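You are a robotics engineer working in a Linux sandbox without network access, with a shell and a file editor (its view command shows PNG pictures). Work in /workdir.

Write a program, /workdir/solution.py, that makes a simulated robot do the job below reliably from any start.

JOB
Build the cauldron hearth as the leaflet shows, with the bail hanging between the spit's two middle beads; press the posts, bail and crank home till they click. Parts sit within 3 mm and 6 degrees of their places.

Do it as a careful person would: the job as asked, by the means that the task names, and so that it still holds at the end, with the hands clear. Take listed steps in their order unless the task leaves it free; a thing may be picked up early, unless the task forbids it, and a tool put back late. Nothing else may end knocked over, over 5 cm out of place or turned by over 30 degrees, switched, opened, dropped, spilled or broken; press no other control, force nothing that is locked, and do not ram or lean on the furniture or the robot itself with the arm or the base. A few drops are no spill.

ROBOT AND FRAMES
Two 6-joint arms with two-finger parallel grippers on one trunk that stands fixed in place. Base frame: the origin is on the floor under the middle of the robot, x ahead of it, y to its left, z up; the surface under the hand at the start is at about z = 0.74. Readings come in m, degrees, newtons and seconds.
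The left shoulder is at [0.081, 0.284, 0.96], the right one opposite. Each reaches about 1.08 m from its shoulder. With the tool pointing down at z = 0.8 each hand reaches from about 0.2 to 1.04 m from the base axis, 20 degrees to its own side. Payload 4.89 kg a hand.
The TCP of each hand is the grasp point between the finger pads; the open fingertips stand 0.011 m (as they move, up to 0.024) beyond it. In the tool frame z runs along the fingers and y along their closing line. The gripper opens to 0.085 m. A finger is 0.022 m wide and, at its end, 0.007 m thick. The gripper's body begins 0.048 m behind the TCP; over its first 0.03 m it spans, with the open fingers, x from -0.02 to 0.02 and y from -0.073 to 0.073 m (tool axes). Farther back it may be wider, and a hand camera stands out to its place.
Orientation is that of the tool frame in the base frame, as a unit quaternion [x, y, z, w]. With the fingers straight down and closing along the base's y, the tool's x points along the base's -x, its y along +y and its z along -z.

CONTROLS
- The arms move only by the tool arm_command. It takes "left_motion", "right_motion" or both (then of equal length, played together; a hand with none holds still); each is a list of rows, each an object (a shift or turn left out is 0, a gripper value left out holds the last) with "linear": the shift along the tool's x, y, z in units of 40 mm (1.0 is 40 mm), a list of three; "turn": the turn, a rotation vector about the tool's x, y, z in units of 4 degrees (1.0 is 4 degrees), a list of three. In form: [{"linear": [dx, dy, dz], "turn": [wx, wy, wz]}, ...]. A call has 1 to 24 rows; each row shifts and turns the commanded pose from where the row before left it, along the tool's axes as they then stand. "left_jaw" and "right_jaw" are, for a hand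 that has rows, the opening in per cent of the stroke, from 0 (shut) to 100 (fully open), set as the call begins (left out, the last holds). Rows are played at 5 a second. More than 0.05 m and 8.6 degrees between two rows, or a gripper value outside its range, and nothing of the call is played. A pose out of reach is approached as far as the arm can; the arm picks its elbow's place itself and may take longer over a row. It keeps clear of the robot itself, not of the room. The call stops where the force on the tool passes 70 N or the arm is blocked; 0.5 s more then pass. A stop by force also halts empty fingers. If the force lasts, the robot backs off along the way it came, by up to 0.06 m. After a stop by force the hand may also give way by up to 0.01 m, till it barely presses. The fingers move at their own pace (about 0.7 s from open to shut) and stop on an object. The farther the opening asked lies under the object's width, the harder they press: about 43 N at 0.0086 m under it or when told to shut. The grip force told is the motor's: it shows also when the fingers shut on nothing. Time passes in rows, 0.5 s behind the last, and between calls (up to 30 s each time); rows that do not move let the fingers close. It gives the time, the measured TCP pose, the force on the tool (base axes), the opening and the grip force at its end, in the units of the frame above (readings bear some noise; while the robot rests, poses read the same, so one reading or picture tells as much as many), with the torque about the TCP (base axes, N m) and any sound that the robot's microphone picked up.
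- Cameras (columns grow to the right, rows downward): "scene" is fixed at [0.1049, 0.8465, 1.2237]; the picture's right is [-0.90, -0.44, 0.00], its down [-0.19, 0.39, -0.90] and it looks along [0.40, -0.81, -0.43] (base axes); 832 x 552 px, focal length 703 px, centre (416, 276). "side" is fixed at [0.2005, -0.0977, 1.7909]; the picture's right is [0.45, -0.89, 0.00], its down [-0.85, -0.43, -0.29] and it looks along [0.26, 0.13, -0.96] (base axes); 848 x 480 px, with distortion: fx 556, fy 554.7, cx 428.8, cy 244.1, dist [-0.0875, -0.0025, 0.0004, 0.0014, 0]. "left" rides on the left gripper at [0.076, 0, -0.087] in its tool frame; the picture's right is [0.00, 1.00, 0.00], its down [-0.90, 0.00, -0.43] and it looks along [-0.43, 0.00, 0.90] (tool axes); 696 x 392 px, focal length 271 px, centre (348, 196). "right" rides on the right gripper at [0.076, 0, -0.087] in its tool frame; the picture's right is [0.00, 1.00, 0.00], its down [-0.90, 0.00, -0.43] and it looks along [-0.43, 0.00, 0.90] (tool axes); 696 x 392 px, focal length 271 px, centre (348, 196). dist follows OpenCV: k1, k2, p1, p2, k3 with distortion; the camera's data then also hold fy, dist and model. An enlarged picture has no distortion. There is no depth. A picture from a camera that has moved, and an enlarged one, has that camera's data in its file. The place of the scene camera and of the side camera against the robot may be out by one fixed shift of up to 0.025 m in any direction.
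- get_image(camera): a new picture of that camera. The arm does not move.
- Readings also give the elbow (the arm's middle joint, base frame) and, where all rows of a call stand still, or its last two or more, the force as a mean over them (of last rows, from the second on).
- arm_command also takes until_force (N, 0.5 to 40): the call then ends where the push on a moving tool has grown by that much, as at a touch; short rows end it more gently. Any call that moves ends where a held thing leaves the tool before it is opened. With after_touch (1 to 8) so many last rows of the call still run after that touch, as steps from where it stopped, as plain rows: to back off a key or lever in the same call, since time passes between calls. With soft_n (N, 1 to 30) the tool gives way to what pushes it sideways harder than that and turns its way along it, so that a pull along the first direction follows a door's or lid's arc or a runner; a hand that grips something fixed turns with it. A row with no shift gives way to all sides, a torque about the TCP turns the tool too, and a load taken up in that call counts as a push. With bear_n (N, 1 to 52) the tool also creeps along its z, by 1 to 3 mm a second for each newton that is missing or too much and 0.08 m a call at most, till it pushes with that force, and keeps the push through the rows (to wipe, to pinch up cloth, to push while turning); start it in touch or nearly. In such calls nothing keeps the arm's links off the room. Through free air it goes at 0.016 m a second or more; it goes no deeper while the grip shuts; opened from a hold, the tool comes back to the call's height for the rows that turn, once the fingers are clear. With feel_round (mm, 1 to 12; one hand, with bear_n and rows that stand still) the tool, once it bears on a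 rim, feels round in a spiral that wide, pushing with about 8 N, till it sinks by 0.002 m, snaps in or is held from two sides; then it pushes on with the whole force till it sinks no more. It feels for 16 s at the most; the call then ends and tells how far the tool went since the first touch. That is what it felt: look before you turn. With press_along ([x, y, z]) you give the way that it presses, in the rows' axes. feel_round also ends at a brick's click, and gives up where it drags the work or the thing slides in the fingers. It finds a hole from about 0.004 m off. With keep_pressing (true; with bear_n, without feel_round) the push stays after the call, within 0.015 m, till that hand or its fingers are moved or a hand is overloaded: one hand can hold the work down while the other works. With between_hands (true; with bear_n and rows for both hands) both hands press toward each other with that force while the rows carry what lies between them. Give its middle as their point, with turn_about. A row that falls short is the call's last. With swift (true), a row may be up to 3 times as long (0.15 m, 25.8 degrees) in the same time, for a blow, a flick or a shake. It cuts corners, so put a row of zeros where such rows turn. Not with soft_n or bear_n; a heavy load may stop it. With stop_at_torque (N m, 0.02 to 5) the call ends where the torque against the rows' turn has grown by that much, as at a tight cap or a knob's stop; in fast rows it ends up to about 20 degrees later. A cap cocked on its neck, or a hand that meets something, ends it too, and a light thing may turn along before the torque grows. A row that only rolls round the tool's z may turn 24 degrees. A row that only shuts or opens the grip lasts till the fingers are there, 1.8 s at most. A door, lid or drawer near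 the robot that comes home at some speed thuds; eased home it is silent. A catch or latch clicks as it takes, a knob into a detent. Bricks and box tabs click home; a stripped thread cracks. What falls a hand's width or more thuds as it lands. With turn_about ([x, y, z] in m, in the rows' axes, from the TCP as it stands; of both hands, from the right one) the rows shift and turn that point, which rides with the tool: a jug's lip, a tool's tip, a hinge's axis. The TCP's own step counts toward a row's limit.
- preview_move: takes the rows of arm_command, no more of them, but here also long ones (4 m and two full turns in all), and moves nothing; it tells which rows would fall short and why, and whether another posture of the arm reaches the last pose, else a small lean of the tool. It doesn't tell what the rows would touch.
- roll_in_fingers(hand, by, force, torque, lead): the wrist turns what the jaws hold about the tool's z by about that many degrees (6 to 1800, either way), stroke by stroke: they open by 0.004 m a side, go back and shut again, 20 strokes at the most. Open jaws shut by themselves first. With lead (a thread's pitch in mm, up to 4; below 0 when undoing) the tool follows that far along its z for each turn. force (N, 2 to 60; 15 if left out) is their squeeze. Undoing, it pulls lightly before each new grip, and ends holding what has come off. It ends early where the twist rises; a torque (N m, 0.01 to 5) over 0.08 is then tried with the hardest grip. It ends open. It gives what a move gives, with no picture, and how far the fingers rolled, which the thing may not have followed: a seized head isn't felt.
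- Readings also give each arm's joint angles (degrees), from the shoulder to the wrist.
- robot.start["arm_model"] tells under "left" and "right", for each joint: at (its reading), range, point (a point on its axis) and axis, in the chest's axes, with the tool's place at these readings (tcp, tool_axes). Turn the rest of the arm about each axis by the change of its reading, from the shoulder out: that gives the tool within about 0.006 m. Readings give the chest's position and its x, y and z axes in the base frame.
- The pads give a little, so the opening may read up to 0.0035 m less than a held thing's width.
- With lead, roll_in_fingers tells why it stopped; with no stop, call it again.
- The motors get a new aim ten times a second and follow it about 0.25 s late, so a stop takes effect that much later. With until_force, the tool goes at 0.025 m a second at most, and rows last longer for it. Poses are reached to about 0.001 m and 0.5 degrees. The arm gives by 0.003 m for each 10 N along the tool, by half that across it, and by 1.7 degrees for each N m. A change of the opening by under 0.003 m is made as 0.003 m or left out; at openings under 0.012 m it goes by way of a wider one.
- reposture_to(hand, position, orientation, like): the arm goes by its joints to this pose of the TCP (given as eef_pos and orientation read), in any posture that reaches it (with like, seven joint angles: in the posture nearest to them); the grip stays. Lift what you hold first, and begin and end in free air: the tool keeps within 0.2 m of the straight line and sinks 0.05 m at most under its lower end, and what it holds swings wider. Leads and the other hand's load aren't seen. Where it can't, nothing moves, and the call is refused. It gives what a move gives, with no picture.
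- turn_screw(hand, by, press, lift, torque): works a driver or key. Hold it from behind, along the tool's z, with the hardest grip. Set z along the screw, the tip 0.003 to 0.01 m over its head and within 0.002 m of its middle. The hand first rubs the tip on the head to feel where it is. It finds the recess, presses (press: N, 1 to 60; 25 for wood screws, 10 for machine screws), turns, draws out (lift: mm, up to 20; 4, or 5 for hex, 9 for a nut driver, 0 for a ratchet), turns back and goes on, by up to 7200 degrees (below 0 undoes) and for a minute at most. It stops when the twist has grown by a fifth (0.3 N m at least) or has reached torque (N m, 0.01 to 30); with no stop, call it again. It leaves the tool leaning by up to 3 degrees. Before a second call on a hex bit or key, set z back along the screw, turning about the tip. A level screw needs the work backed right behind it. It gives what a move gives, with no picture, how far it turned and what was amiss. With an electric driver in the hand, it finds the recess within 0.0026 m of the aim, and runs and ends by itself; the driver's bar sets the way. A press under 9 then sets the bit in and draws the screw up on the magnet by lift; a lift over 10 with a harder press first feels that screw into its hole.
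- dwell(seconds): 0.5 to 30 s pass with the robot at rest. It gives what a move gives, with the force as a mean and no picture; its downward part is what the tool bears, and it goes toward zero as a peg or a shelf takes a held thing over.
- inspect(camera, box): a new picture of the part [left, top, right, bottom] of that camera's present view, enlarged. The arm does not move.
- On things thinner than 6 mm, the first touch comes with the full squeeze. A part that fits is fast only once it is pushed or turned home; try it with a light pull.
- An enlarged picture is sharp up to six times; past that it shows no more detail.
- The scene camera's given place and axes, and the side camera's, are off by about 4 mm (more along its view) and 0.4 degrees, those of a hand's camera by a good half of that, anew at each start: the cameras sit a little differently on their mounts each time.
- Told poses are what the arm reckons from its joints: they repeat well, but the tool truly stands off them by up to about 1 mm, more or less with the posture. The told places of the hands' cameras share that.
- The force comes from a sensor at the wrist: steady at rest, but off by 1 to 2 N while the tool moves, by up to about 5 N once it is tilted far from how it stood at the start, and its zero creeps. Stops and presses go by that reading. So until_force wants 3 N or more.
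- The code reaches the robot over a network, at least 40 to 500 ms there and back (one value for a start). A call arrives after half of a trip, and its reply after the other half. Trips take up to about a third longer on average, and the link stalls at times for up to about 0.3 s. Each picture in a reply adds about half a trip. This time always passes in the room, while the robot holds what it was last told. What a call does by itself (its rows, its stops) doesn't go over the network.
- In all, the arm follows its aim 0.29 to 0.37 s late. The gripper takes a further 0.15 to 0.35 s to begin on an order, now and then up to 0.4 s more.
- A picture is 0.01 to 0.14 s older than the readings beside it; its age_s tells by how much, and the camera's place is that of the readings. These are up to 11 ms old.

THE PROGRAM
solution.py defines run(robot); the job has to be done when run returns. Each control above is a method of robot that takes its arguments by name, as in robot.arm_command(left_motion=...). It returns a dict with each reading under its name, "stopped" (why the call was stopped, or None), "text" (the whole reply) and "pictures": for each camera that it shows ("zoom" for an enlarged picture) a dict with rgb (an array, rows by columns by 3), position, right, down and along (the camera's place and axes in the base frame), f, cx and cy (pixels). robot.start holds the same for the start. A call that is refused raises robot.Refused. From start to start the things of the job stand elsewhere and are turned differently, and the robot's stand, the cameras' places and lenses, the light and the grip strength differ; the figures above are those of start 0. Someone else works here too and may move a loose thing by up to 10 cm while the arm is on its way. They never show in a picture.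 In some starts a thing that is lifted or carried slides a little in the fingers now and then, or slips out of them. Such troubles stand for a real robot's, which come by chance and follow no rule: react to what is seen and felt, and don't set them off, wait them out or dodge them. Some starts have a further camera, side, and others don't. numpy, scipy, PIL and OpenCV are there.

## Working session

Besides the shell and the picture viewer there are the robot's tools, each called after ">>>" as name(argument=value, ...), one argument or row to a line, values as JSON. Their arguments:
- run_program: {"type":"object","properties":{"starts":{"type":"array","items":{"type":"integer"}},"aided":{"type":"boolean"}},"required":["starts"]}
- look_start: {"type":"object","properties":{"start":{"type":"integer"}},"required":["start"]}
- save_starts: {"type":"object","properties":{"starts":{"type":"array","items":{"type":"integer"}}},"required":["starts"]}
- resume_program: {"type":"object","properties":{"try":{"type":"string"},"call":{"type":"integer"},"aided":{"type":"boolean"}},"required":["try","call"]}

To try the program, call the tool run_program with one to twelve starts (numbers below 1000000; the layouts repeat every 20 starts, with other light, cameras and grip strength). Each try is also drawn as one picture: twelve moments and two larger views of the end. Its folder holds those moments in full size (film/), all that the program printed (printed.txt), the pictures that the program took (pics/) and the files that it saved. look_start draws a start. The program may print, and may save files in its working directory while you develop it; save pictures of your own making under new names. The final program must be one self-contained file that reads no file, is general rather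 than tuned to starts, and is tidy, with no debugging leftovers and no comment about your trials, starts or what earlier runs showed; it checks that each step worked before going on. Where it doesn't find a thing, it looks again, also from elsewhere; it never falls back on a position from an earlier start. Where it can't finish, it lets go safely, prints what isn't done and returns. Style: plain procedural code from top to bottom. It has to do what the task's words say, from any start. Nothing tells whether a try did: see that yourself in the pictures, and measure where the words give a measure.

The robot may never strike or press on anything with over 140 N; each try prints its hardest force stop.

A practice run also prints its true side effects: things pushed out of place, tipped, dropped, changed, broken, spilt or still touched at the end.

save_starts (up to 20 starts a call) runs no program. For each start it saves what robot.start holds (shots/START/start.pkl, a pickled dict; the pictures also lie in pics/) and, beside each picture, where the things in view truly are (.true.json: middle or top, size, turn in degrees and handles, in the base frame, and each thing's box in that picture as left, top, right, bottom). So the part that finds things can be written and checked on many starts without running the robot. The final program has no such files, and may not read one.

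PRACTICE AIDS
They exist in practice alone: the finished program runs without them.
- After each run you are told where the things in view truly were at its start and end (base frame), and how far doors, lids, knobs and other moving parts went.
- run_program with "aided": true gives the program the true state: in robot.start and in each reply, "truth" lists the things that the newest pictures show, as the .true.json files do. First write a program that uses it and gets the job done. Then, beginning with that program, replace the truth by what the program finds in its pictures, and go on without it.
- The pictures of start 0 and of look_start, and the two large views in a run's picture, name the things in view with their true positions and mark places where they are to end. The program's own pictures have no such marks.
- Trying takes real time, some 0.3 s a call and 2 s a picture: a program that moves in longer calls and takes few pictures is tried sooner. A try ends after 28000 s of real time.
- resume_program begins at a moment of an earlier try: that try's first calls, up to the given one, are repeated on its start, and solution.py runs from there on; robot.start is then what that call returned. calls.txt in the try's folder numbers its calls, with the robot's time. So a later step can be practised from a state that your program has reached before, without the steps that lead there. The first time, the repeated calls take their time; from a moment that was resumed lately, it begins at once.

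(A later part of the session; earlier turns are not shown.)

```bash
cd /workdir/dev/src; cat 50_arm.py 60_plan.py
```

```text
# ---------------------------------------------------------------- the arms and the cameras

DOWN = frame([0, 0, 0], -Z, -X)
MOUNT = frame([0.0758, 0, -0.0874], [-0.43, 0, 0.9028], Y)
STROKE = 0.085
JOINTS = [0, 1, 3, 4, 5, 6]
STATE = {}
HANDS = {}
CAMERAS = {}


class Trouble(Exception):
    """A step went wrong; the text says how."""


class Moved(Trouble):
    """What a part was to go on has been moved."""


def connect(robot):
    STATE['robot'] = robot
    chest = np.array(robot.start['chest position'])
    for name, side in (('left', 1), ('right', -1)):
        model = robot.start['arm_model'][name]
        axes = np.array(model['tool_axes'])
        HANDS[name] = dict(name=name, side=side, zero=np.array(model['at'])[JOINTS], load=None, barred=[],
                           limits=np.array(model['range'])[JOINTS], pivots=np.array(model['point'])[JOINTS] + chest,
                           axes=unit(np.array(model['axis'])[JOINTS]),
                           zero_pose=frame(model['tcp'] + chest, axes[2], axes[0]))
    for name in ('left', 'right', 'scene'):
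        CAMERAS[name] = dict(correction=np.eye(4))
        CAMERAS[name]['first'] = as_view(robot.start['pictures'][name], CAMERAS[name])
    take_readings(robot.start)
    for hand in HANDS.values():
        hand.update(aim=hand['pose'], readings=0)


def other(hand):
    return HANDS['left' if hand['name'] == 'right' else 'right']


def take_readings(reply):
    for name, hand in HANDS.items():
        hand['pose'] = shift(reply[name + '_eef_pos'])
        hand['pose'][:3, :3] = Rotation.from_quat(reply[name + '_orientation']).as_matrix()
        hand['joints'] = np.array(reply[name + '_joint angles'])[JOINTS]
        hand['force'] = np.array(reply.get(name + '_mean force') or reply[name + '_wrist_force'])
        hand['width'], hand['squeeze'] = reply[name + '_gripper_width'], reply[name + '_gripper_force']
    STATE['clicked'] = STATE.get('clicked') or any(word in str(reply.get('heard')) for word in ('snap', 'click'))


def forward(hand, joints):
    """The tool's pose at these joint angles, with a point on each joint's axis and those axes."""
    T, pivots, axes = np.eye(4), [], []
    turns = Rotation.from_rotvec(hand['axes'] * np.radians(joints - hand['zero'])[:, None]).as_matrix()
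    for R, pivot, axis in zip(turns, hand['pivots'], hand['axes']):
        pivots.append(apply(T, pivot))
        axes.append(T[:3, :3] @ axis)
        link = shift(pivot - R @ pivot)
        link[:3, :3] = R
        T = T @ link
    return T @ hand['zero_pose'], np.array(pivots), np.array(axes)


def room_by_stand(hand, T, wrist):
    """How much room is left between the robot's own stand and the hand at T, with its wrist."""
    shoulder, back = hand['pivots'][0], apply(T, [0, 0, -0.08])
    over = np.linalg.norm(np.maximum((np.array([back, wrist]) - shoulder - [0.04, 0, -0.16]) * [1, 0, 1], 0), axis=1)
    return min(*(over - [0.11, 0.065]), length((back - shoulder)[:2]) - 0.16)


def joints_for(hand, T, near=(0, 15, 110, 125, 90, 0), spare=6):
    """The joint angles that reach T with the elbow up, or None unless they have so many degrees to spare."""
    if spare and any(length(twist_between(T, P) * [1, 1, 1, 0.1, 0.1, 0.1]) < 0.03 for P in hand['barred']):
        return None
    joints = np.array(near, float)
    weights = np.array([1, 1, 1, 0.25, 0.25, 0.25])
    for _ in range(30):
        now, pivots, axes = forward(hand, joints)
        error = twist_between(now, T)
        if length(error * weights) < 0.5 * MM:
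            break
        spin = axes[5] @ error[3:]
        if abs(spin) > 0.3:
            joints[5] += np.degrees(spin)
            continue
        J = (np.c_[np.cross(axes, now[:3, 3] - pivots), axes] * weights).T
        step = np.degrees(np.linalg.solve(J.T @ J + 1e-5 * np.eye(6), J.T @ (error * weights)))
        joints += step * min(1, 20 / abs(step).max())
    else:
        return None
    joints[5] = (joints[5] + 180) % 360 - 180
    low = np.maximum(hand['limits'][:, 0], [-125, -65, 14, -66, 12, -180]) + spare
    high = np.minimum(hand['limits'][:, 1], [62, 95, 180, 265, 168, 180]) - spare
    fits = (joints > low).all() and (joints < high).all() and room_by_stand(hand, T, pivots[4]) > 3 * MM * spare
    return joints if fits else None


def between(A, B, step=0.04, degrees=8.0):
    """Evenly spaced poses from A (left out) to B."""
    twist = twist_between(A, B)
    count = int(np.ceil(max(length(twist[:3]) / step, np.degrees(length(twist[3:])) / degrees, 0.5)))
    return [nudged(A, twist * (k + 1) / count) for k in range(count)]


def rows_to(hand, poses):
    steps = [twist_between(np.eye(4), inv(A) @ B) for A, B in zip([hand['aim']] + poses, poses)]
    return [dict(linear=(s[:3] / 0.04).tolist(), turn=(np.degrees(s[3:]) / 4).tolist()) for s in steps]


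def play(hand, poses, opening=None, **options):
    """Sends the tool on through the poses, till a call is stopped. Gives why it was, or None."""
    if opening is not None:
        options[hand['name'] + '_jaw'] = float(np.clip(100 * opening / STROKE, 0, 100))
    rows = rows_to(hand, poses)
    for k in range(0, len(rows), 24):
        try:
            reply = STATE['robot'].arm_command(**{hand['name'] + '_motion': rows[k:k + 24]}, **options)
        except STATE['robot'].Refused as refusal:
            hand.update(aim=hand['pose'], readings=0)
            raise Trouble(f'a move was refused: {refusal}')
        take_readings(reply)
        if reply['stopped'] or 'bear_n' in options:
            hand.update(aim=hand['pose'], readings=0)
            return reply['stopped']
    if length(twist_between(hand['aim'], poses[-1])) > 0.05:
        hand['readings'] = 0
    hand['aim'] = poses[-1]
    return None


def move_both(hand, T, U):
    """A short step of this hand to T and of the other one to U."""
    second = other(hand)
    stopped = play(hand, [T] * 3, **{second['name'] + '_motion': rows_to(second, [U] * 3)})
    second.update(aim=second['pose'] if stopped else U, readings=0)
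    if stopped:
        raise Trouble(f'the hands were stopped: {stopped}')


def line(hand, T, step=0.015):
    return between(hand['aim'], T, step)


def set_jaw(hand, opening):
    play(hand, [hand['aim']], opening)


def sweep(hand, poses, opening=None):
    """A move through free air. The joints move in small steps, so the aim is taken as the mean of the readings."""
    stopped = play(hand, poses + poses[-1:] * 2, opening)
    if stopped:
        raise Trouble(f'the {hand["name"]} hand was stopped: {stopped}')
    hand['readings'] += 1
    error = twist_between(hand['aim'], hand['pose'])
    hand['aim'] = nudged(hand['aim'], error / (hand['readings'] if length(error[:3]) < MM else 1))


def settle(hand, T):
    """Brings the tool to T, which is near, and corrects what the arm falls short by."""
    for _ in range(3):
        error = twist_between(hand['aim'], T)
        if length(error[:3]) < 0.15 * MM and length(error[3:]) < 0.003:
            return
        sweep(hand, line(hand, T))
    check_place(hand, T)


def check_place(hand, T):
    if length(twist_between(hand['pose'], T)[:3]) > 3 * MM:
        hand['barred'].append(T)
        raise Trouble(f'the {hand["name"]} hand does not get to its place')


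def touch(hand, T, newtons=5, step=1.5 * MM):
    """Moves straight to T, gently. True if it met something on the way."""
    return bool(play(hand, line(hand, T, step), until_force=newtons))


def bear(hand, newtons, poses=None):
    """Pushes downward with this force, on the spot or while the tool goes through the poses."""
    play(hand, poses or [hand['aim']] * int(3 + newtons / 3), bear_n=newtons, press_along=(-hand['aim'][2, :3]).tolist())


def fingertip(width):
    """How far the fingertips stand beyond the TCP at this opening."""
    return np.sqrt(0.0571 ** 2 - (width / 2 - 0.0055) ** 2) - 0.0326


def fingers(width):
    """The shape of the two fingers in the tool's frame."""
    tip, inner = fingertip(width) / MM, width / 2 / MM
    corner = [(6.5 + 4.5 * np.cos(a), tip - 4.5 + 4.5 * np.sin(a)) for a in np.radians(np.arange(0, 91, 22.5))]
    pad = plate(mirrored([(11, tip - 37.2)] + corner), inner, inner + 6.6)
    back = block((-9.3, 9.3), (tip - 46, tip - 6.7), (inner + 6.6, inner + 13))
    return shape([placed(piece, turn(Z, a) @ ON_EDGE) for piece in (pad, back) for a in (0, 180)])


def lens(name):
    """What a camera takes in as it stands now, without taking a picture."""
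    camera = CAMERAS[name]
    told = HANDS[name]['pose'] @ MOUNT if name in HANDS else camera['first']['told']
    return dict(camera['first'], pose=told @ camera['correction'])


def enlarged(name, box):
    view = as_view(STATE['robot'].inspect(camera=name, box=[int(round(v)) for v in box])['pictures']['zoom'], CAMERAS[name])
    view['screens'] = [(fingers(hand['width']), hand['pose']) for hand in HANDS.values()]
    return view


def look(name, points, margin=8 * MM):
    """A picture from this camera, enlarged round the points."""
    camera = lens(name)
    size = np.array(camera['rgb'].shape[1::-1])
    pixels, depth = project(camera, np.reshape(points, (-1, 3)))
    low, high = np.clip(pixels.min(0), 0, size), np.clip(pixels.max(0), 0, size)
    half = size * np.clip(((high - low) / 2 + margin * camera['f'] / depth.mean()) / size, 1 / 12, 0.5).max()
    middle = np.clip((low + high) / 2, half, size - half)
    return enlarged(name, [*(middle - half), *(middle + half)])


# ---------------------------------------------------------------- planning moves and grips

HIGH = 1.12


def hand_boxes(width, spread):
    """Boxes (low and high corner, tool frame) round the half of the hand at y > 0, as it opens from width by spread."""
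    tip, inner, outer = fingertip(width) / MM, width / 2 / MM, (width + spread) / 2 / MM
    return MM * np.array([[(-11, inner, tip - 38), (11, outer + 6.6, tip)],
                          [(-9.3, inner, tip - 46), (9.3, outer + 13.5, tip - 6.7)],
                          [(-20, inner, tip - 62), (20, outer + 36, tip - 33)],
                          [(-25, inner, -92), (25, 80, tip - 47)],
                          [(-25, 0, -100), (25, 50, -48)],
                          [(-46, 0, -200), (46, 46, -76)],
                          [(-62, 0, -130), (108, 24, -75)],
                          [(-70, 0, -310), (70, 70, -175)]])


def obstacles(without=()):
    """Points on all that stands above the ground, apart from these things."""
    points = np.concatenate([cloud_of(ROOM['leaflet'], ROOM['base'], *beside(THINGS, *without))] + ROOM['holders'])
    return cKDTree(points[points[:, 2] > ground(points) + 1.5 * MM])


def clearance(T, boxes, around, load=None):
    """How far the hand at T, with its load (points in the tool's frame), is from the obstacles and from the ground."""
    local = apply(inv(T), around.data)
    local[:, 1] = abs(local[:, 1])
    local = local[((local > boxes.min((0, 1)) - 0.03) & (local < boxes.max((0, 1)) + 0.03)).all(1)][:, None]
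    gap = np.linalg.norm(np.maximum(np.maximum(boxes[:, 0] - local, local - boxes[:, 1]), 0), axis=2).min(initial=0.03)
    shares = np.indices((3, 3, 2)).reshape(3, -1).T[:, None] / [2, 2, 1]
    points = (boxes[:, 0] + shares * (boxes[:, 1] - boxes[:, 0])).reshape(-1, 3)
    points = apply(T, np.r_[points, points * [1, -1, 1]])
    if load is not None:
        gap = min(gap, around.query(apply(T, load), distance_upper_bound=0.03)[0].min())
        points = np.r_[points, apply(T, load)]
    return gap, (points[:, 2] - ground(points)).min()


def carried(hand):
    """What the hand holds, with all that hangs on it."""
    return family(hand['load']) if hand['load'] else []


def raised(T, z):
    return shift(0, 0, z - T[2, 3]) @ T


def route(hand, T, opening, step=0.045):
    """Poses from where the tool is to T, by the lowest way that is free. None if there is none."""
    start, end, here = hand['joints'], joints_for(hand, T, spare=2), hand['pose']
    if end is None:
        return None
    misfit = twist_between(forward(hand, start)[0], here)
    shares = np.linspace(0, 1, int(max(abs(end - start).max() / 6, length((T - here)[:3, 3]) / 0.025)) + 2)
    arc = [nudged(forward(hand, start + (end - start) * s)[0], misfit * (1 - s)) for s in shares[:-1]] + [T]
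    aside = unit(np.cross((T - here)[:3, 3], Z))
    boxes = hand_boxes(min(hand['width'], opening), abs(hand['width'] - opening))
    around, load = obstacles(carried(hand)), None
    if hand['load']:
        move_thing(hand['load'], here @ hand['grip'])
        load = apply(inv(here), cloud_of(*carried(hand))[::3])
    least = min([MM] + [0.5 * min(clearance(P, boxes, around, load)) for P in (here, T)])

    def free(P):
        need = min([0.013] + [least + 0.3 * length((P - corner)[:2, 3]) for corner in (here, T)])
        return min(clearance(P, boxes, around, load)) >= need

    bulges = (0, 0.06, -0.06, 0.12, -0.12) if length((T - here)[:2, 3]) > 0.05 else (0,)
    ways = [(level, bulge) for level in np.arange(min(here[2, 3], T[2, 3]), HIGH + 0.08, 0.02) for bulge in bulges]
    for level, bulge in sorted(ways, key=lambda way: way[0] + abs(way[1]) * (0.15 if hand['load'] else 5)):
        corners = [shift(aside * bulge * min(1, 1.4 * np.sin(np.pi * s))) @ raised(P, max(P[2, 3], level)) for s, P in zip(shares, arc)]
        legs = [(A, B) for A, B in zip([here] + corners, corners + [T]) if length(twist_between(A, B)) > 1e-5]
        if all(free(P) for A, B in legs[::-1] for P in between(A, B, 0.015)) and reachable(hand, corners):
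            return [P for A, B in legs for P in between(A, B, step, 180 * step)] or [T]
    return None


def reachable(hand, poses):
    joints = hand['joints']
    for T in poses:
        joints = joints_for(hand, T, joints, 0)
        if joints is None:
            return False
    return True


def travel(hand, T, opening=None):
    """Moves to T by a free way, if need be after a step aside from under what stands over the hand."""
    step, width = (0.045, 0.03, 0.012)[min(2, len(carried(hand)))], hand['width'] if opening is None else opening
    poses = route(hand, T, width, step)
    spots = [shift(0.08 * bearing(a)) @ hand['pose'] for a in range(0, 360, 45)]
    for spot in [] if poses else sorted(spots, key=lambda spot: -length(spot[:3, 3] - middle_of(ROOM['base']))):
        aside = route(hand, spot, hand['width'], step)
        if aside:
            sweep(hand, aside)
            poses = route(hand, T, width, step)
            break
    if poses is None:
        hand['barred'] += [] if hand['load'] else [T]
        raise Trouble(f'the {hand["name"]} hand has no free way')
    sweep(hand, poses, opening)
    if length(twist_between(hand['pose'], T)) > 0.005:
        settle(hand, T)


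def parking(hand):
    return shift(0.62, 0.56 * hand['side'], HIGH) @ DOWN


def park(hand):
    if length(twist_between(hand['pose'], parking(hand))) > 0.02:
        travel(hand, parking(hand))


def hold(point, width, depth, spins=(0,), lean=0, swing=168, ways=None, cost=0.0, roll=0):
    """Grips round a point (mm) of a part: the fingers close along its y, rolled about x or spun about z, and reach depth beyond it.

    They lean about the closing line, by up to swing degrees more or less.
    ways: (lean, depth, the pads' offset sideways, cost) for each grip.
    """
    pads = [(depth * share, offset, 4 * (1 - share) ** 2 + abs(offset) / 12) for share in (1, 0.6, 0.25) for offset in (0, 6, -6)]
    pads += [(min(1.5, depth), side * (11 - min(1.5, depth)), 4) for side in (1, -1)]
    ways = ways or [(lean + a, deep, offset, extra + min(abs(a) / 40, 1.3) ** 2)
                    for a in range(-swing, swing + 1, 12) for deep, offset, extra in pads]
    return [dict(tool=at(*point) @ turn(X, roll) @ turn(Z, spin) @ turn(Y, a) @ DOWN @ at(offset, 0, deep - fingertip(width * MM) / MM),
                 width=width * MM, cost=cost + extra) for spin in spins for a, deep, offset, extra in ways]


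def across_crank(side, skew):
    """Grips on the hub and the handle of a crank that lies on this side, its arm sloping down by skew degrees."""
    point = np.array([20.8, 0, 12]) - 12.1 * bearing(side * skew)
    return sum((hold(point, 30.6, 2.2, (side * (90 + skew) + spin,), lean, 48, cost=abs(skew - 10) / 12)
                for spin, lean in ((0, 90), (180, -90))), [])


def fits_round(name, grip):
    """Whether the hand meets the part with nothing but the faces of its pads."""
    local, boxes = apply(inv(grip['tool']), KINDS[name]['cloud'])[:, None], hand_boxes(grip['width'], 8 * MM)
    local[..., 1] = abs(local[..., 1])
    return not ((local > boxes[:, 0] + MM) & (local < boxes[:, 1] - MM)).all(2).any()


GRIPS = {name: [grip for grip in grips if fits_round(name, grip)] for name, grips in {
    'light': hold((0, 0, 10), 35.6, 4),
    'stone': hold((0, 0, 7.5), 21.6, 5) + hold((0, 0, 4.5), 21.4, 3, cost=2),
    'pumpkin': hold((0, 0, 9.5), 27.2, 5.5),
    'broom': hold((0, 0, 62), 4.8, 12) + [grip for z in (55, 80, 42) for grip in hold((0, 0, z), 4.8, 3, cost=1 + (z != 55))],
    'headstone': hold((0, 0, 26), 6, 12) + hold((0, 0, 22), 28, 3, (90,), cost=2) + hold((0, 0, 8), 28, 3, (90,), cost=3)
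    + hold((0, 0, 15.3), 49.7, 3, cost=4, roll=90),
    'post': hold((0, 0, 124), 6, 12) + hold((0, 0, 90), 6, 8, cost=2)
    + [grip for z in (90, 65, 108, 38) for grip in hold((0, 0, z), 16.4 - z / 50, 2.4, (90,), cost=2 + abs(z - 90) / 25)],
    'full cauldron': hold((0, 0, 85), 2.8, 10) + hold((0, 0, 22), 56.8, 8, range(0, 180, 30), cost=3) + hold((0, 0, 33), 73, 5, (90,), cost=4),
    'plug': hold((0, 0, 40.5), 14, 3.5, (0, 30), swing=12) + hold((0, 0, 19), 38.8, 8, (0, 15, 30, 45), cost=2),
    'bail': hold((0, 0, 56), 2.8, 10) + hold((0, 0, 20), 66.8, 5, (90,), cost=2)
    + [grip for x in (16, -16) for grip in hold((x, 0, 44), 2.8, 4, cost=2)]
    + hold((0, 0, 20), 66.8, 0, (90,), ways=[(a + b, 0.2, 10.8 * np.sign(a), 6) for a in (32, -32, 44, -44) for b in (90, -90)]),
    'spit': hold((0, 0, 93), 3.3, 0, (180,), ways=[(-75, 7, 0, 0), (-90, 7, 0, 1), (-75, 2.5, 0, 2), (-90, 4, 0, 3)])
    + [grip for z in (93, 78, 35, -35, -75) for grip in hold((0, 0, z), 3.3, 3, cost=5 + 2 * (z != 93))],
    'big gear': hold((0, 0, 3), 10.8, 0, ways=[(34, 0, 11, 0)]) + hold((0, 0, 1.2), 36.6, 4, lean=6, cost=4) + hold((0, 0, 7), 10.8, 3.5, swing=12),
    'little gear': hold((0, 0, 3), 10.4, 0, ways=[(34, 0, 11, 0)]) + hold((0, 0, 1.2), 24.6, 4, cost=4) + hold((0, 0, 7), 10.4, 3.5, swing=12),
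    'crank': [grip for side in (1, -1) for skew in (10, 22, -2) for grip in across_crank(side, skew)]
    + hold((8.5, 0, 2), 31, 3, (90, -90), cost=3)
    + [grip for roll in (0, 90, -90) for grip in hold((0, 0, 7), 14, 4, (0, 180), swing=48, cost=3, roll=roll)],
}.items()}


def alike(name, step=15):
    """The turns about its z that leave a thing as it was."""
    symmetry = KINDS[name]['symmetry']
    return [turn(Z, a) for a in np.arange(0, 360, 360 / symmetry if symmetry else step)]


def way_out(T):
    """The direction nearest to up in which the open fingers slide off what they held."""
    return unit(Z - T[2, 1] * T[:3, 1])


def tilt_cost(rise):
    """What speaks against a tool whose z axis has this upward part."""
    tilt = np.degrees(np.arccos(np.clip(-rise, -1, 1)))
    return (tilt / 35) ** 2 if tilt < 66 else np.inf


def best_of(hand, options, boxes, around, spare=6):
    """The cost and the number of the best of these options, each a pose of the tool and the way to get clear of it.

    spare: the degrees that the joints have to have left; the room that the hand needs grows with it.
    """
    best, least = (np.inf, None), MM * np.array([0.1 * spare, 0.4 * spare - 1.8])
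    for k, (T, away) in enumerate(options):
        if tilt_cost(T[2, 2]) >= best[0]:
            continue
        room = clearance(T, boxes, around)
        cost = tilt_cost(T[2, 2]) + 2 * max(0, 1 - room[0] / 0.008)
        joints = joints_for(hand, T, spare=spare) if (room > least).all() and cost < best[0] else None
        if joints is not None:
            cost += 0.3 * (joints[5] / 120) ** 2 + abs(joints[5] - hand['joints'][5]) / 400 + max(0, 36 - joints[2]) / 3
            if cost < best[0] and joints_for(hand, shift(away) @ T, joints, spare) is not None and all(
                    (clearance(shift(away * share) @ T, boxes, around) > least).all() for share in (0.25, 0.5, 1)):
                best = (cost, k)
    return best


def loosened(width):
    return max(width + 6 * MM, 14 * MM)


def best_goal(hand, goals, grip, width, around, spare=6):
    """The cost and the number of the goal at which a thing with this pose in the tool is best let go."""
    options = [(T @ inv(grip), 0.03 * (T[:3, 2] if T[2, 3] > ROOM['table'] + 0.1 else Z)) for T in goals]
    return best_of(hand, options, hand_boxes(width, loosened(width) - width), around, spare)


def plan_grip(thing, goals, hands, leeway=1.2):
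    """The best hand and grip, within this leeway in cost, to take a thing and put it at one of the goals. Or None."""
    around, best, plans = obstacles(family(thing)), dict(cost=np.inf), []
    level = turn(Z, 0 if thing['kind']['symmetry'] else heading(thing['pose'][2, :3]))
    poses = [thing['pose'] @ level @ spin for spin in alike(thing['name'])]
    ups = [np.array([T[2, :3] for T in group]) for group in (poses, goals)]
    for grip in GRIPS[thing['name']]:
        least = sum(tilt_cost((up @ grip['tool'][:3, 2]).min()) for up in ups)
        for hand in hands:
            cost = grip['cost'] + max(0, -8 * hand['side'] * (middle_of(thing) - middle_of(ROOM['base']))[1])
            plans.append(dict(grip, cost=cost, least=cost + least, hand=hand))
    for plan in sorted(plans, key=lambda plan: plan['least']):
        if plan['least'] == np.inf or 'hand' in best and plan['least'] + leeway >= best['cost']:
            break
        hand, width = plan['hand'], plan['width']
        options = [(T @ plan['tool'], 0.045 * way_out(T @ plan['tool'])) for T in poses]
        cost, k = best_of(hand, options, hand_boxes(width, loosened(width + 4 * MM) - width), around)
        cost += plan['cost']
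        if cost < best['cost']:
            cost += best_goal(hand, goals, inv(plan['tool']), width, around)[0]
        if cost < best['cost']:
            best = dict(plan, cost=cost, pose=options[k][0], goals=goals)
    return best if 'hand' in best else None
```

```bash
cd /workdir/dev/src; cat 70_survey.py 80_steps.py
```

```text
# ---------------------------------------------------------------- looking round

KIT = {'light': 1, 'pumpkin': 2, 'plug': 1, 'cauldron': 1, 'spit': 1, 'broom': 1, 'post': 2, 'bail': 1, 'big gear': 1,
       'crank': 1, 'headstone': 1, 'little gear': 1, 'stone': 5}
NOWHERE = shift(0, 0, 5)


def lost():
    return [thing for thing in THINGS if thing['pose'][2, 3] > 2 and not thing['on']]


def screen(views, *excepted):
    """The views with the things that show in them added to their screens."""
    def shown(view):
        return [t for t in beside(THINGS, *excepted) if in_picture(view, project(view, cloud_of(t)[::9])[0]).any()]

    return [dict(view, screens=view['screens'] + solids_of(shown(view) + [ROOM['leaflet']])) for view in views]


def scan(hand, offset):
    """Pictures of the hand's half of the table from high above."""
    views, (rows, columns) = [], CAMERAS[hand['name']]['first']['rgb'].shape[:2]
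    height = HIGH + 0.05 * bool(hand['load'])
    for x, y in ((0.68, 0.36), (0.51, 0.36), (0.34, 0.36), (0.34, 0.12), (0.51, 0.12), (0.68, 0.12)):
        sweep(hand, between(hand['pose'], shift(x + offset, (y + offset) * hand['side'], height) @ DOWN))
        views.append(enlarged(hand['name'], [0.19 * columns, 0, 0.81 * columns, 0.62 * rows]))
    sweep(hand, between(hand['pose'], parking(hand)))
    return views


def correct(views):
    """Takes over what a fit found for the camera of these views."""
    views[0]['camera']['correction'] = inv(views[0]['told']) @ views[0]['pose']


def finger_view(hand):
    """A picture of the open fingers, which tell where the hand's camera truly sits."""
    view = look(hand['name'], apply(hand['pose'], [[0, 0.05, 0], [0, -0.05, 0], [0, 0, -0.02]]))
    view['screens'] = []
    item = body(fingers(hand['width']), hand['pose'], 0.05, 0.02, only_in=view)
    fit([view], [item], 6 * MM, [([view], 3, 0.05)])
    correct([view])
    return view, item


def square_on(name, T, views):
    """Fits something that lies level near T. Gives whether it is there."""
    item = body(KINDS[name]['form'], T, [10, 10, 2], [0.05, 0.05, 3])
    fit(views, [item], 12 * MM)
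    ROOM.setdefault(name, dict(name=name, kind=KINDS[name], pose=T, on=None))
    if item['score'] > 0.4 or name != 'base':
        move_thing(ROOM[name], item['pose'])
    return item['score'] > 0.4


def find_base(views):
    points = patch(views, 'slate', ROOM['table'] + 22 * MM)
    return len(points) > 1000 and square_on('base', squared_up(points), views)


def furnish(views):
    """Finds the mat, the leaflet and the base, roughly."""
    mat, paper = patch(views, 'mat', ROOM['table'] + 6 * MM), patch(views, 'white', ROOM['table'] + 10 * MM)
    if min(len(mat), len(paper)) < 1000:
        return False
    T = squared_up(mat)
    T = T @ shift(apply(inv(T), mat)[:, 0].min() + KINDS['mat']['form']['points'][:, 0].max(), 0, 0)
    paper = apply(inv(T), paper)
    square_on('leaflet', T @ shift(np.percentile(paper[:, 0], 0.5), (paper[:, 1].min() + paper[:, 1].max()) / 2, 0), views)
    square_on('mat', T, views)
    return find_base(views)


def calibrate(hand, views, finger):
    """Corrects the hand's camera from its pictures of the fingers and of the base, two of them taken sideways."""
    base = ROOM['base']
    for spin in (75, -75):
        T = raised(base['pose'], 0.99) @ turn(Z, spin) @ at(-20, 0) @ DOWN
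        if route(hand, T, hand['width']):
            travel(hand, T)
            views = views + [look(hand['name'], cloud_of(base))]
    park(hand)
    item = body(KINDS['base']['form'], base['pose'], 4, [0.05, 0.05, 2])
    views = views + [finger[0]]
    fit(views, [item, finger[1]], 3 * MM, [(views, 2, 0.3)])
    correct(views)
    return item['pose']


def calibrate_scene():
    """Corrects the scene camera from its picture of the base and of what stands round it."""
    base = ROOM['base']
    near = [thing for thing in THINGS if length(middle_of(thing) - middle_of(base)) < 0.2]
    view = look('scene', cloud_of(base, *near), 0.03)
    trials = []
    for i, j in np.ndindex(5, 5):
        trial, item = dict(view, pose=view['pose'] @ at(12 * i - 24, 12 * j - 24)), body(KINDS['base']['form'], base['pose'], 0.02, 0.01)
        fit([trial], [item], 10 * MM, [([trial], 12, 0.2)])
        trials.append((item['score'], trial))
    view = max(trials, key=lambda trial: trial[0])[1]
    items = [body(KINDS['base']['form'], base['pose'], 0.02, 0.01)] + [body(form, T, 0.7, 0.5) for form, T in solids_of(near)]
    fit([view], items, 4 * MM, [([view], 10, 0.4)])
    correct([view])
    return items[0]['score']


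def find_lost(views, toppled):
    """Looks in these pictures for the things whose place is not known."""
    views = screen(views, *THINGS)
    for entry in {id(thing['kind']): thing['kind'] for thing in lost()}.values():
        wanted = [thing for thing in lost() if thing['kind'] is entry]
        for thing, T in zip(wanted, find(entry, len(wanted), views, toppled)):
            log('found', thing['name'], T[:3, 3], round(angle(T[:3, 2], Z))) if toppled else None
            move_thing(thing, T)
            if 'holder' in entry:
                ROOM['holders'].append(apply(T, entry['holder']))


def survey():
    """Calibrates the cameras and finds the base and all parts of the kit."""
    ROOM.update(table=0.74, holders=[])
    THINGS[:] = [dict(name=name, kind=KINDS[name], pose=NOWHERE, on=None) for name in KIT for _ in range(KIT[name])]
    hands, views, calibrated = list(HANDS.values()), [[], []], False
    finger = [finger_view(hand) for hand in hands]
    for hand in hands:
        sweep(hand, between(hand['pose'], raised(hand['pose'], HIGH)) + between(raised(hand['pose'], HIGH), parking(hand)))
    for offset in (0, 0.04, -0.03, 0.08):
        for hand, own in zip(hands, views):
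            own += scan(hand, offset)
            CAMERAS[hand['name']]['cast'] = colour_cast(own)
        if not calibrated and furnish(sum(views, [])):
            poses = [calibrate(*details) for details in zip(hands, views, finger)]
            ROOM['base']['pose'], calibrated = nudged(poses[0], twist_between(*poses) / 2), True
            level = ROOM['base']['pose'][2, 3] - 16 * MM
            ROOM['mat']['pose'], ROOM['table'] = raised(ROOM['mat']['pose'], level), level - 6 * MM
        if calibrated:
            find_lost(sum(views, []), offset != 0)
            if not lost():
                return calibrate_scene()
    raise Trouble('not to be seen: ' + ', '.join(thing['name'] for thing in lost()))


def look_round():
    """Checks that the base and the loose things are where they were, and finds those that are not."""
    base, views = ROOM['base'], STATE.pop('close views', [])
    for offset in (0.02, 0.06, -0.02):
        fresh = scan(HANDS['left'], offset) + scan(HANDS['right'], offset)
        views += fresh
        level = base['pose'][2, 3]
        if offset == 0.02:
            if not square_on('base', base['pose'], fresh) and not find_base(fresh):
                raise Trouble('the base is not to be seen')
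            move_thing(base, raised(base['pose'], level))
            for thing in beside(THINGS, *lost(), *carried(HANDS['left']), *carried(HANDS['right'])):
                if not thing['on'] and not refit(thing, views):
                    thing['kind'] = thing['kind'].get('bare', thing['kind'])
                    move_thing(thing, NOWHERE)
        find_lost(views, True)
        if not lost():
            return
    raise Trouble('not to be seen: ' + ', '.join(thing['name'] for thing in lost()))


# ---------------------------------------------------------------- taking a thing and putting it down

LUMPS = ('stone', 'pumpkin')
GEARS = ('big gear', 'little gear')
# Tilts in degrees from which these fall back upright.
TIPPING = {'light': (24, 44), 'stone': (20, 38), 'pumpkin': (18, 34), 'plug': (18, 34),
           'big gear': (30, 56, 73), 'little gear': (30, 52, 63)}


def two_views(hand, thing):
    """Close pictures of a thing from where the hand is and from a little aside."""
    boxes, around = hand_boxes(hand['width'], 0), obstacles()
    views = [look(hand['name'], cloud_of(thing), 0.012)]
    for up, aside in ((15, 45), (15, -45), (50, 45), (50, -45), (60, 0)):
        T = at(0, 0, up) @ hand['pose'] @ at(0, aside)
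        if joints_for(hand, T) is not None and all(min(clearance(P, boxes, around)) > 0.01 for P in line(hand, T)):
            sweep(hand, line(hand, T, 0.03))
            return views + [look(hand['name'], cloud_of(thing), 0.012)]
    return views


def free_places(thing, up, rise=6 * MM):
    """Poses of a thing with this direction up, a little over the spots where the mat has most room."""
    grid = apply(ROOM['mat']['pose'], plan_grid((-0.21, -0.31), (0.04, 0.32), 0.02).reshape(-1, 3))
    taken = np.r_[obstacles(family(thing)).data, cloud_of(ROOM['base'])]
    room = np.minimum(cKDTree(taken[:, :2]).query(grid[:, :2])[0] - thing['kind']['radius'], 0.07)
    merit = room - 0.06 * np.linalg.norm((grid - middle_of(thing))[:, :2], axis=1)
    rest, places = resting(thing['kind'].get('bare', thing['kind']), up), []
    for _ in range(3):
        spot = grid[merit.argmax()]
        outward = heading((spot - middle_of(ROOM['base'])) * Y) - heading(rest[:3, 2])
        ways = range(-30, 31, 15) if 80 < angle(up, Z) < 160 else range(0, 360, 30)
        places += [shift(spot + rise * Z) @ turn(Z, outward + a) @ rest for a in ways]
        merit[np.linalg.norm(grid - spot, axis=1) < 0.1] -= 0.1
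    return places


def ready(thing):
    """Whether a thing can be taken as it lies. Those whose tilt doesn't show in the fingers have to stand level."""
    return thing['name'] not in LUMPS + GEARS or angle(thing['pose'][:3, 2], Z) < 4


def plan_for(thing, goals, hands):
    """A grip that reaches one of the goals or, failing that, one that puts the thing down in a handier way."""
    plan, pose, entry = ready(thing) and plan_grip(thing, goals, hands), thing['pose'], thing['kind'].get('bare', thing['kind'])
    free = [hand for hand in HANDS.values() if not hand['load']]
    ups = [entry['rests'][0], *(turn(Y, a)[:3, :3] @ Z for a in TIPPING.get(thing['name'], ())), *entry['rests'][1:]]

    def handy(place):
        move_thing(thing, laid(entry, place))
        direct = ready(thing) and plan_grip(thing, goals, hands, np.inf)
        move_thing(thing, pose)
        return direct

    for up in () if plan else ups:
        places = free_places(thing, up)
        if not plan and plan_grip(thing, places, free, np.inf):
            places = [place for place in places if handy(place)]
            plan = places and plan_grip(thing, places, free)
    for up in sorted(ups, key=lambda up: abs(angle(up, Z) - angle(pose[2, :3], Z)) < 20):
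        plan = plan or plan_grip(thing, free_places(thing, up), free)
    if not plan:
        raise Trouble(f'there is no grip for the {thing["name"]}')
    return plan


def approach(thing, plan):
    """Brings the open hand to where it can go straight in to this grip."""
    T = plan['pose']
    tips = apply(T, [0, 0, fingertip(plan['width'])])
    height = max(0.045, cloud_of(*family(thing))[:, 2].max() - tips[2] + 0.025)
    park(other(plan['hand']))
    travel(plan['hand'], shift(way_out(T) * height) @ T, loosened(plan['width'] + 4 * MM))


def reach_in(hand, T, width, pinch):
    """Goes straight in to a grip, and feels for the floor if the fingertips have to be close to it. False if blocked.

    pinch: the fingers come in nearly shut and stay on the floor, for a wire that lies flat.
    """
    near = shift(8 * MM * way_out(T)) @ T
    if touch(hand, near, 8, 5 * MM):
        return False
    sweep(hand, [near], width + 3.5 * MM if pinch else None)
    if touch(hand, T, 8, 3 * MM):
        return False
    check_place(hand, T)
    if clearance(T, hand_boxes(width, 0)[:1], obstacles())[1] < 1.4 * MM:
        touch(hand, at(0, 0, -5) @ T, 3, MM)
        log('floor', tw(T, hand['pose']), hand['force'])
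        if not pinch:
            sweep(hand, [at(0, 0, 0.4) @ hand['aim'] @ shift(0, 0, fingertip(hand['width']) - fingertip(width))])
    return True


def grip(thing, plan):
    """Goes in to a grip, shuts the fingers and lifts. False if the fingers do not come round the thing."""
    hand, T, above = plan['hand'], plan['pose'], plan['hand']['aim']
    log('grip', thing['name'], hand['name'], 'cost', round(plan['cost'], 2), 'tilt', round(angle(T[:3, 2], -Z)), T[:3, 3], 'in part', plan['tool'][:3, 2], plan['width'])
    pinch = thing['name'] == 'bail' and plan['width'] > 0.01
    if reach_in(hand, T, plan['width'], pinch):
        set_jaw(hand, plan['width'] - 3 * MM if pinch else 0)
        log('closed', hand['width'], hand['squeeze'], hand['force'], twist_between(T, hand['pose'])[:3] / MM)
        if abs(hand['width'] - plan['width']) < min(2 * MM + MM * pinch, 0.4 * plan['width']) and hand['squeeze'] > 3:
            offset = shift((inv(hand['pose']) @ T)[:3, 3] * [1, 0, 1])
            hand.update(load=thing, grip=offset @ inv(plan['tool']), gripping=hand['width'],
                        origin=(thing['kind'], T @ inv(plan['tool'])))
            thing.update(kind=thing['kind'].get('bare', thing['kind']), on=None)
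            carry(hand, way_off(hand))
            return True
        set_jaw(hand, loosened(plan['width'] + 4 * MM))
    log('MISSED', thing['name'])
    sweep(hand, line(hand, above))
    return False


def take(thing, goals, hands):
    """Grips a thing so that it can be put at one of the goals, and lifts it. Gives the hand that holds it."""
    misses = 0
    for _ in range(7):
        for hand in hands:
            if hand['load'] is thing:
                return hand
        plan = plan_for(thing, goals, hands)
        hand, direct = plan['hand'], plan['goals'] is goals
        approach(thing, plan)
        views = [] if thing['on'] else two_views(hand, thing)
        if views and not refit(thing, screen(views, *family(thing))):
            STATE['close views'] = views
            raise Trouble(f'the {thing["name"]} is not where it was')
        plan = (ready(thing) or not direct) and plan_grip(thing, plan['goals'], [hand])
        if plan:
            approach(thing, plan)
            if not grip(thing, plan):
                misses += 1
            elif not direct:
                put_down(hand, plan['goals'])
        if misses > 1:
            break
    raise Trouble(f'the {thing["name"]} cannot be gripped')


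def carry(hand, poses):
    sweep(hand, poses)
    check_load(hand)


def slipped(hand):
    return hand['width'] < 0.5 * hand['gripping'] or hand['squeeze'] < 3


def check_load(hand):
    move_thing(hand['load'], hand['pose'] @ hand['grip'])
    if slipped(hand):
        raise Trouble(f'the {hand["load"]["name"]} has slipped out')


def choose(hand, poses):
    """The number of the pose at which the load is best let go."""
    k = best_goal(hand, poses, hand['grip'], hand['width'], obstacles(carried(hand)), 3)[1]
    if k is None:
        raise Trouble(f'the {hand["load"]["name"]} is not held in a way that lets it be put in its place')
    return k


def let_go(hand, host, pose, away):
    move_thing(hand['load'], pose)
    hand['load']['on'], hand['load'] = host, None
    set_jaw(hand, loosened(hand['gripping']))
    sweep(hand, line(hand, shift(away) @ hand['aim']))


def put_down(hand, places):
    place = places[choose(hand, places)]
    T = place @ inv(hand['grip'])
    log('put down', hand['load']['name'], place[:3, 3], 'tilt', round(angle(place[:3, 2], Z)), 'tool', round(angle(T[:3, 2], -Z)))
    travel(hand, at(0, 0, 18) @ T)
    room = clearance(T, hand_boxes(hand['width'], 0), obstacles())[1]
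    touch(hand, shift(-min(room, 0.02) * Z) @ T, 3, 3 * MM)
    log('  let go at', tw(T, hand['pose']), round(room / MM, 1))
    check_load(hand)
    for part in carried(hand):
        part['on'] = None
    let_go(hand, None, laid(hand['load']['kind'], place), 0.04 * way_out(T))


def set_aside(hand):
    """Puts the load down on the mat, in a way that it can lie or else just as it is held."""
    thing = hand['load']
    drop = cloud_of(thing)[:, 2].min() - cloud_of(*carried(hand))[:, 2].min()
    for up, rise in [(up, 0.004) for up in thing['kind']['rests']] + [(thing['pose'][2, :3], 0.015)]:
        places = free_places(thing, up, drop + rise)
        if best_goal(hand, places, hand['grip'], hand['width'], obstacles(carried(hand)))[1] is not None:
            break
    put_down(hand, places)


# ---------------------------------------------------------------- bringing a thing to its place

def compare(hand, thing, slack, hosts, points, tag, changes=()):
    """Fits a thing and its hosts to pictures of the points from the hand and from the scene camera.

    changes: shifts and turns of the thing to try unless it fits very well.
    Gives the thing's pose, or None if it is not there, and the first host's.
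    """
    views = screen([look(hand['name'], points), look('scene', points)], thing, *hosts)
    form, host = joined(hosts), hosts[0]
    trials = []

    def best_with(guesses, reach, handicap=0.02):
        for part_pose, host_pose in guesses:
            part = body(thing['kind']['form'], part_pose, *slack)
            seat, pair = body(form, host_pose, [2, 2, 0.8], [0.4, 0.4, 3]), [views[0], dict(views[1])]
            fit(pair, [part, seat], reach * MM, [(pair[1:], 1.5, 0.02)])
            trials.append((part['score'] + seat['score'] - handicap, part, seat, pair))
        return max(trials, key=lambda trial: trial[0])[1:]

    part, seat, pair = best_with([(thing['pose'], host['pose'])], 4, 0)
    if min(seat['scores'], default=0) < 0.75:
        part, seat, pair = best_with([(part['pose'], host['pose'])], 1.5, 0)
    if min(part['score'], seat['score']) < 0.6:
        part, seat, pair = best_with([(thing['pose'], host['pose'])], 10)
    if min(part['scores'], default=0) < 0.8:
        part, seat, pair = best_with([(thing['pose'] @ change, seat['pose']) for change in changes], 4, 0.04)
    if host['kind']['symmetry']:
        part, seat, pair = best_with([(part['pose'], host['pose'] @ twin) for twin in host['kind']['twins']], 4)
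    if thing['kind']['symmetry']:
        part, seat, pair = best_with([(part['pose'] @ twin, seat['pose']) for twin in thing['kind']['twins']], 3)
    snap(tag + thing['name'], pair, [part, seat])
    log(tag, thing['name'], np.round(part['scores'], 2), np.round(seat['scores'], 2), 'part', tw(thing['pose'], part['pose']), 'host', tw(host['pose'], seat['pose']), [t[1] is part for t in trials].index(True), len(trials))
    if max(seat['scores'], default=0) < 0.5:
        raise Moved(f'the {host["name"]} is not where it was')
    move_thing(host, nudged(host['pose'], twist_between(host['pose'], seat['pose']) * [1, 1, 0, 0, 0, 1]))
    return part['pose'] if max(part['scores'], default=0) > 0.48 else None, seat['pose']


def measure(hand, hosts, points):
    """Finds how the load sits in the fingers and where its hosts are, as this hand reckons. Gives the first one's pose."""
    check_load(hand)
    thing = hand['load']
    pads = hand['pose'] @ shift(0, 0, fingertip(hand['width']) - 6 * MM)
    lump, gear = thing['name'] in LUMPS, thing['name'] in GEARS
    slack = ([0.05, 0.05, 4], 0.05) if lump else ([2, 2, 0.05], 0.1, thing['pose']) if gear else ([2, 0.4, 2], [2, 6, 3], pads)
    ups = [thing['pose'][2, :3], hand['origin'][1][2, :3]]
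    slides = [shift(-up * mm * MM) for up in ups[:1 + (angle(*ups) > 30)] for mm in (4, 9, 15)]
    part, seat = compare(hand, thing, slack, hosts, np.r_[cloud_of(thing), points], 'measure_', slides)
    if part is None:
        raise Trouble(f'the {thing["name"]} is not to be made out in the fingers')
    if not lump or part[2, 3] < thing['pose'][2, 3] - 2.5 * MM:
        hand['grip'] = inv(hand['pose']) @ part
    return seat


def round_about(T):
    return apply(T, MM * np.array(ring(30, 0)))


def line_up(hand, hosts, goal, lead):
    """Brings the load to its goal (a pose in the first host's frame) shifted by lead. Gives the tool's pose for the goal."""
    back = shift(0.016 * unit(lead))
    travel(hand, back @ shift(lead) @ hosts[0]['pose'] @ goal @ inv(hand['grip']))
    for k in range(5):
        T = measure(hand, hosts, round_about(hosts[0]['pose'] @ goal)) @ goal @ inv(hand['grip'])
        error = length(twist_between(hand['aim'], shift(lead) @ T)[:3])
        if error > 3 * MM and touch(hand, shift(lead) @ T, 6, 4 * MM):
            log('touched early', tw(T, hand['pose']))
            carry(hand, line(hand, back @ hand['aim']))
            continue
        settle(hand, shift(lead) @ T)
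        if k > 0 and error < 1.2 * MM or k > 2:
            return T
    raise Trouble(f'the {hand["load"]["name"]} cannot be lined up with its seat')


def misplacement(hand, thing, hosts, changes=()):
    """By how much a thing is off the pose that it should have on its hosts (a twist), or None if it is not near that."""
    goal = inv(hosts[0]['pose']) @ thing['pose']
    part, seat = compare(hand, thing, (3, 5), hosts, np.r_[cloud_of(thing), round_about(thing['pose'])], 'sits_', changes)
    log('SITS', thing['name'], None if part is None else tw(seat @ goal, part))
    return None if part is None else twist_between(seat @ goal, part)


def short_of(hand, T, out):
    return (hand['pose'] - T)[:3, 3] @ out


def press_down(hand, thing, newtons):
    """Presses on the top of a thing with the shut fingers."""
    top = apply(thing['pose'], [0, 0, thing['kind']['cloud'][:, 2].max()]) + fingertip(0) * Z
    poses = [frame(top, -Z, side * thing['pose'][:3, 0]) for side in (1, -1)]
    k = best_of(hand, [(T, 0.045 * Z) for T in poses], hand_boxes(0, 0), obstacles(family(thing)))[1]
    if k is not None:
        travel(hand, at(0, 0, 45) @ poses[k], 0)
        touch(hand, at(0, 0, -8) @ poses[k])
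        bear(hand, newtons)
        log('pressed', newtons, tw(poses[k], hand['pose']), hand['force'])
        sweep(hand, line(hand, at(0, 0, 45) @ poses[k]))


def work_in(hand, T, depth, degrees):
    """Leans the load off the rim of its seat, slides its low corner against the seat's wall and rights it there."""
    foot = T @ hand['grip'] @ shift(0, 0, hand['load']['kind']['cloud'][:, 2].min() + depth)
    way = (foot @ turn(Z, degrees))[:3, 0]

    def leaning(offset, lean, rise=0.0):
        tilt = shift(foot[:3, 3]) @ turn(np.cross(Z, way), lean) @ shift(-foot[:3, 3])
        return shift(way * offset * MM + rise * MM * Z) @ tilt @ shift(depth * Z) @ T

    sweep(hand, line(hand, at(0, 0, 2) @ hand['aim']) + [leaning(-1.3, 4, 2.5)])
    touch(hand, leaning(-1.3, 4, -3), 4, MM)
    log('  leaned', tw(T, hand['pose']))
    path = [leaning(x, 4) for x in np.linspace(-1.3, 2.2, 10)] + [leaning(x, a) for x, a in np.linspace((2.2, 4), (0, 0), 9)]
    bear(hand, 5, [shift((hand['aim'] - path[0])[2, 3] * Z) @ P for P in path])


def insert(hand, host, goal, depth, click):
    """Lowers the load into its seat, which is so deep, and pushes till it clicks or is down. False if it doesn't go in."""
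    for degrees in (0, 180, 45, 225) if hand['load']['name'] in LUMPS else (45, 225, 135, 315):
        T = line_up(hand, [host], goal, (depth + 3 * MM) * Z)
        STATE['clicked'] = False
        touch(hand, at(0, 0, -3) @ T)
        log('in', tw(T, hand['pose']), hand['force'])
        check_load(hand)
        if short_of(hand, T, Z) > depth - 2.5 * MM and host is ROOM['base']:
            work_in(hand, T, depth, degrees)
            log('worked', tw(T, hand['pose']), hand['force'], DEV['text'])
        if short_of(hand, T, Z) < depth - 2.5 * MM or STATE['clicked']:
            for newtons in (10, 15, 20):
                if not (STATE['clicked'] if click else short_of(hand, T, Z) < MM):
                    bear(hand, newtons)
                    log('bear', newtons, tw(T, hand['pose']), hand['force'], DEV['text'])
            return True
        carry(hand, line(hand, at(0, 0, 8) @ hand['aim']))
    return False


def nearest_loose(name, point):
    """The thing of this name that a hand holds already, or else the loose one that is nearest to the point."""
    held = [hand['load'] for hand in HANDS.values() if hand['load'] and hand['load']['name'] == name]
    loose = [thing for thing in THINGS if thing['name'] == name and not thing['on']]
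    return min(held or loose, key=lambda thing: length(middle_of(thing) - point))


def fit_in(name, host, goal, depth, click=False):
    """Puts a part down into its seat on the host, so many mm deep, and sees that it sits there."""
    thing = nearest_loose(name, (host['pose'] @ goal)[:3, 3])
    goals = [goal @ spin for spin in alike(name)]
    hand = take(thing, [host['pose'] @ goal for goal in goals], list(HANDS.values()))
    goal = goals[choose(hand, [host['pose'] @ goal for goal in goals])]
    if not insert(hand, host, goal, depth * MM, click):
        raise Trouble(f'the {name} does not go in')
    let_go(hand, host, host['pose'] @ goal, 0.045 * Z)
    for force in (30, 50, 50, None):
        error = misplacement(hand, thing, [host])
        if error is not None and length(error[:3]) < 1.8 * MM and (STATE['clicked'] or not click or force is None):
            return
        if not (force and (name == 'plug' if error is None else length(error[:2]) < 4 * MM)):
            break
        press_down(hand, thing, force)
    thing['on'] = None
    raise Trouble(f'the {name} does not sit in its place')
```

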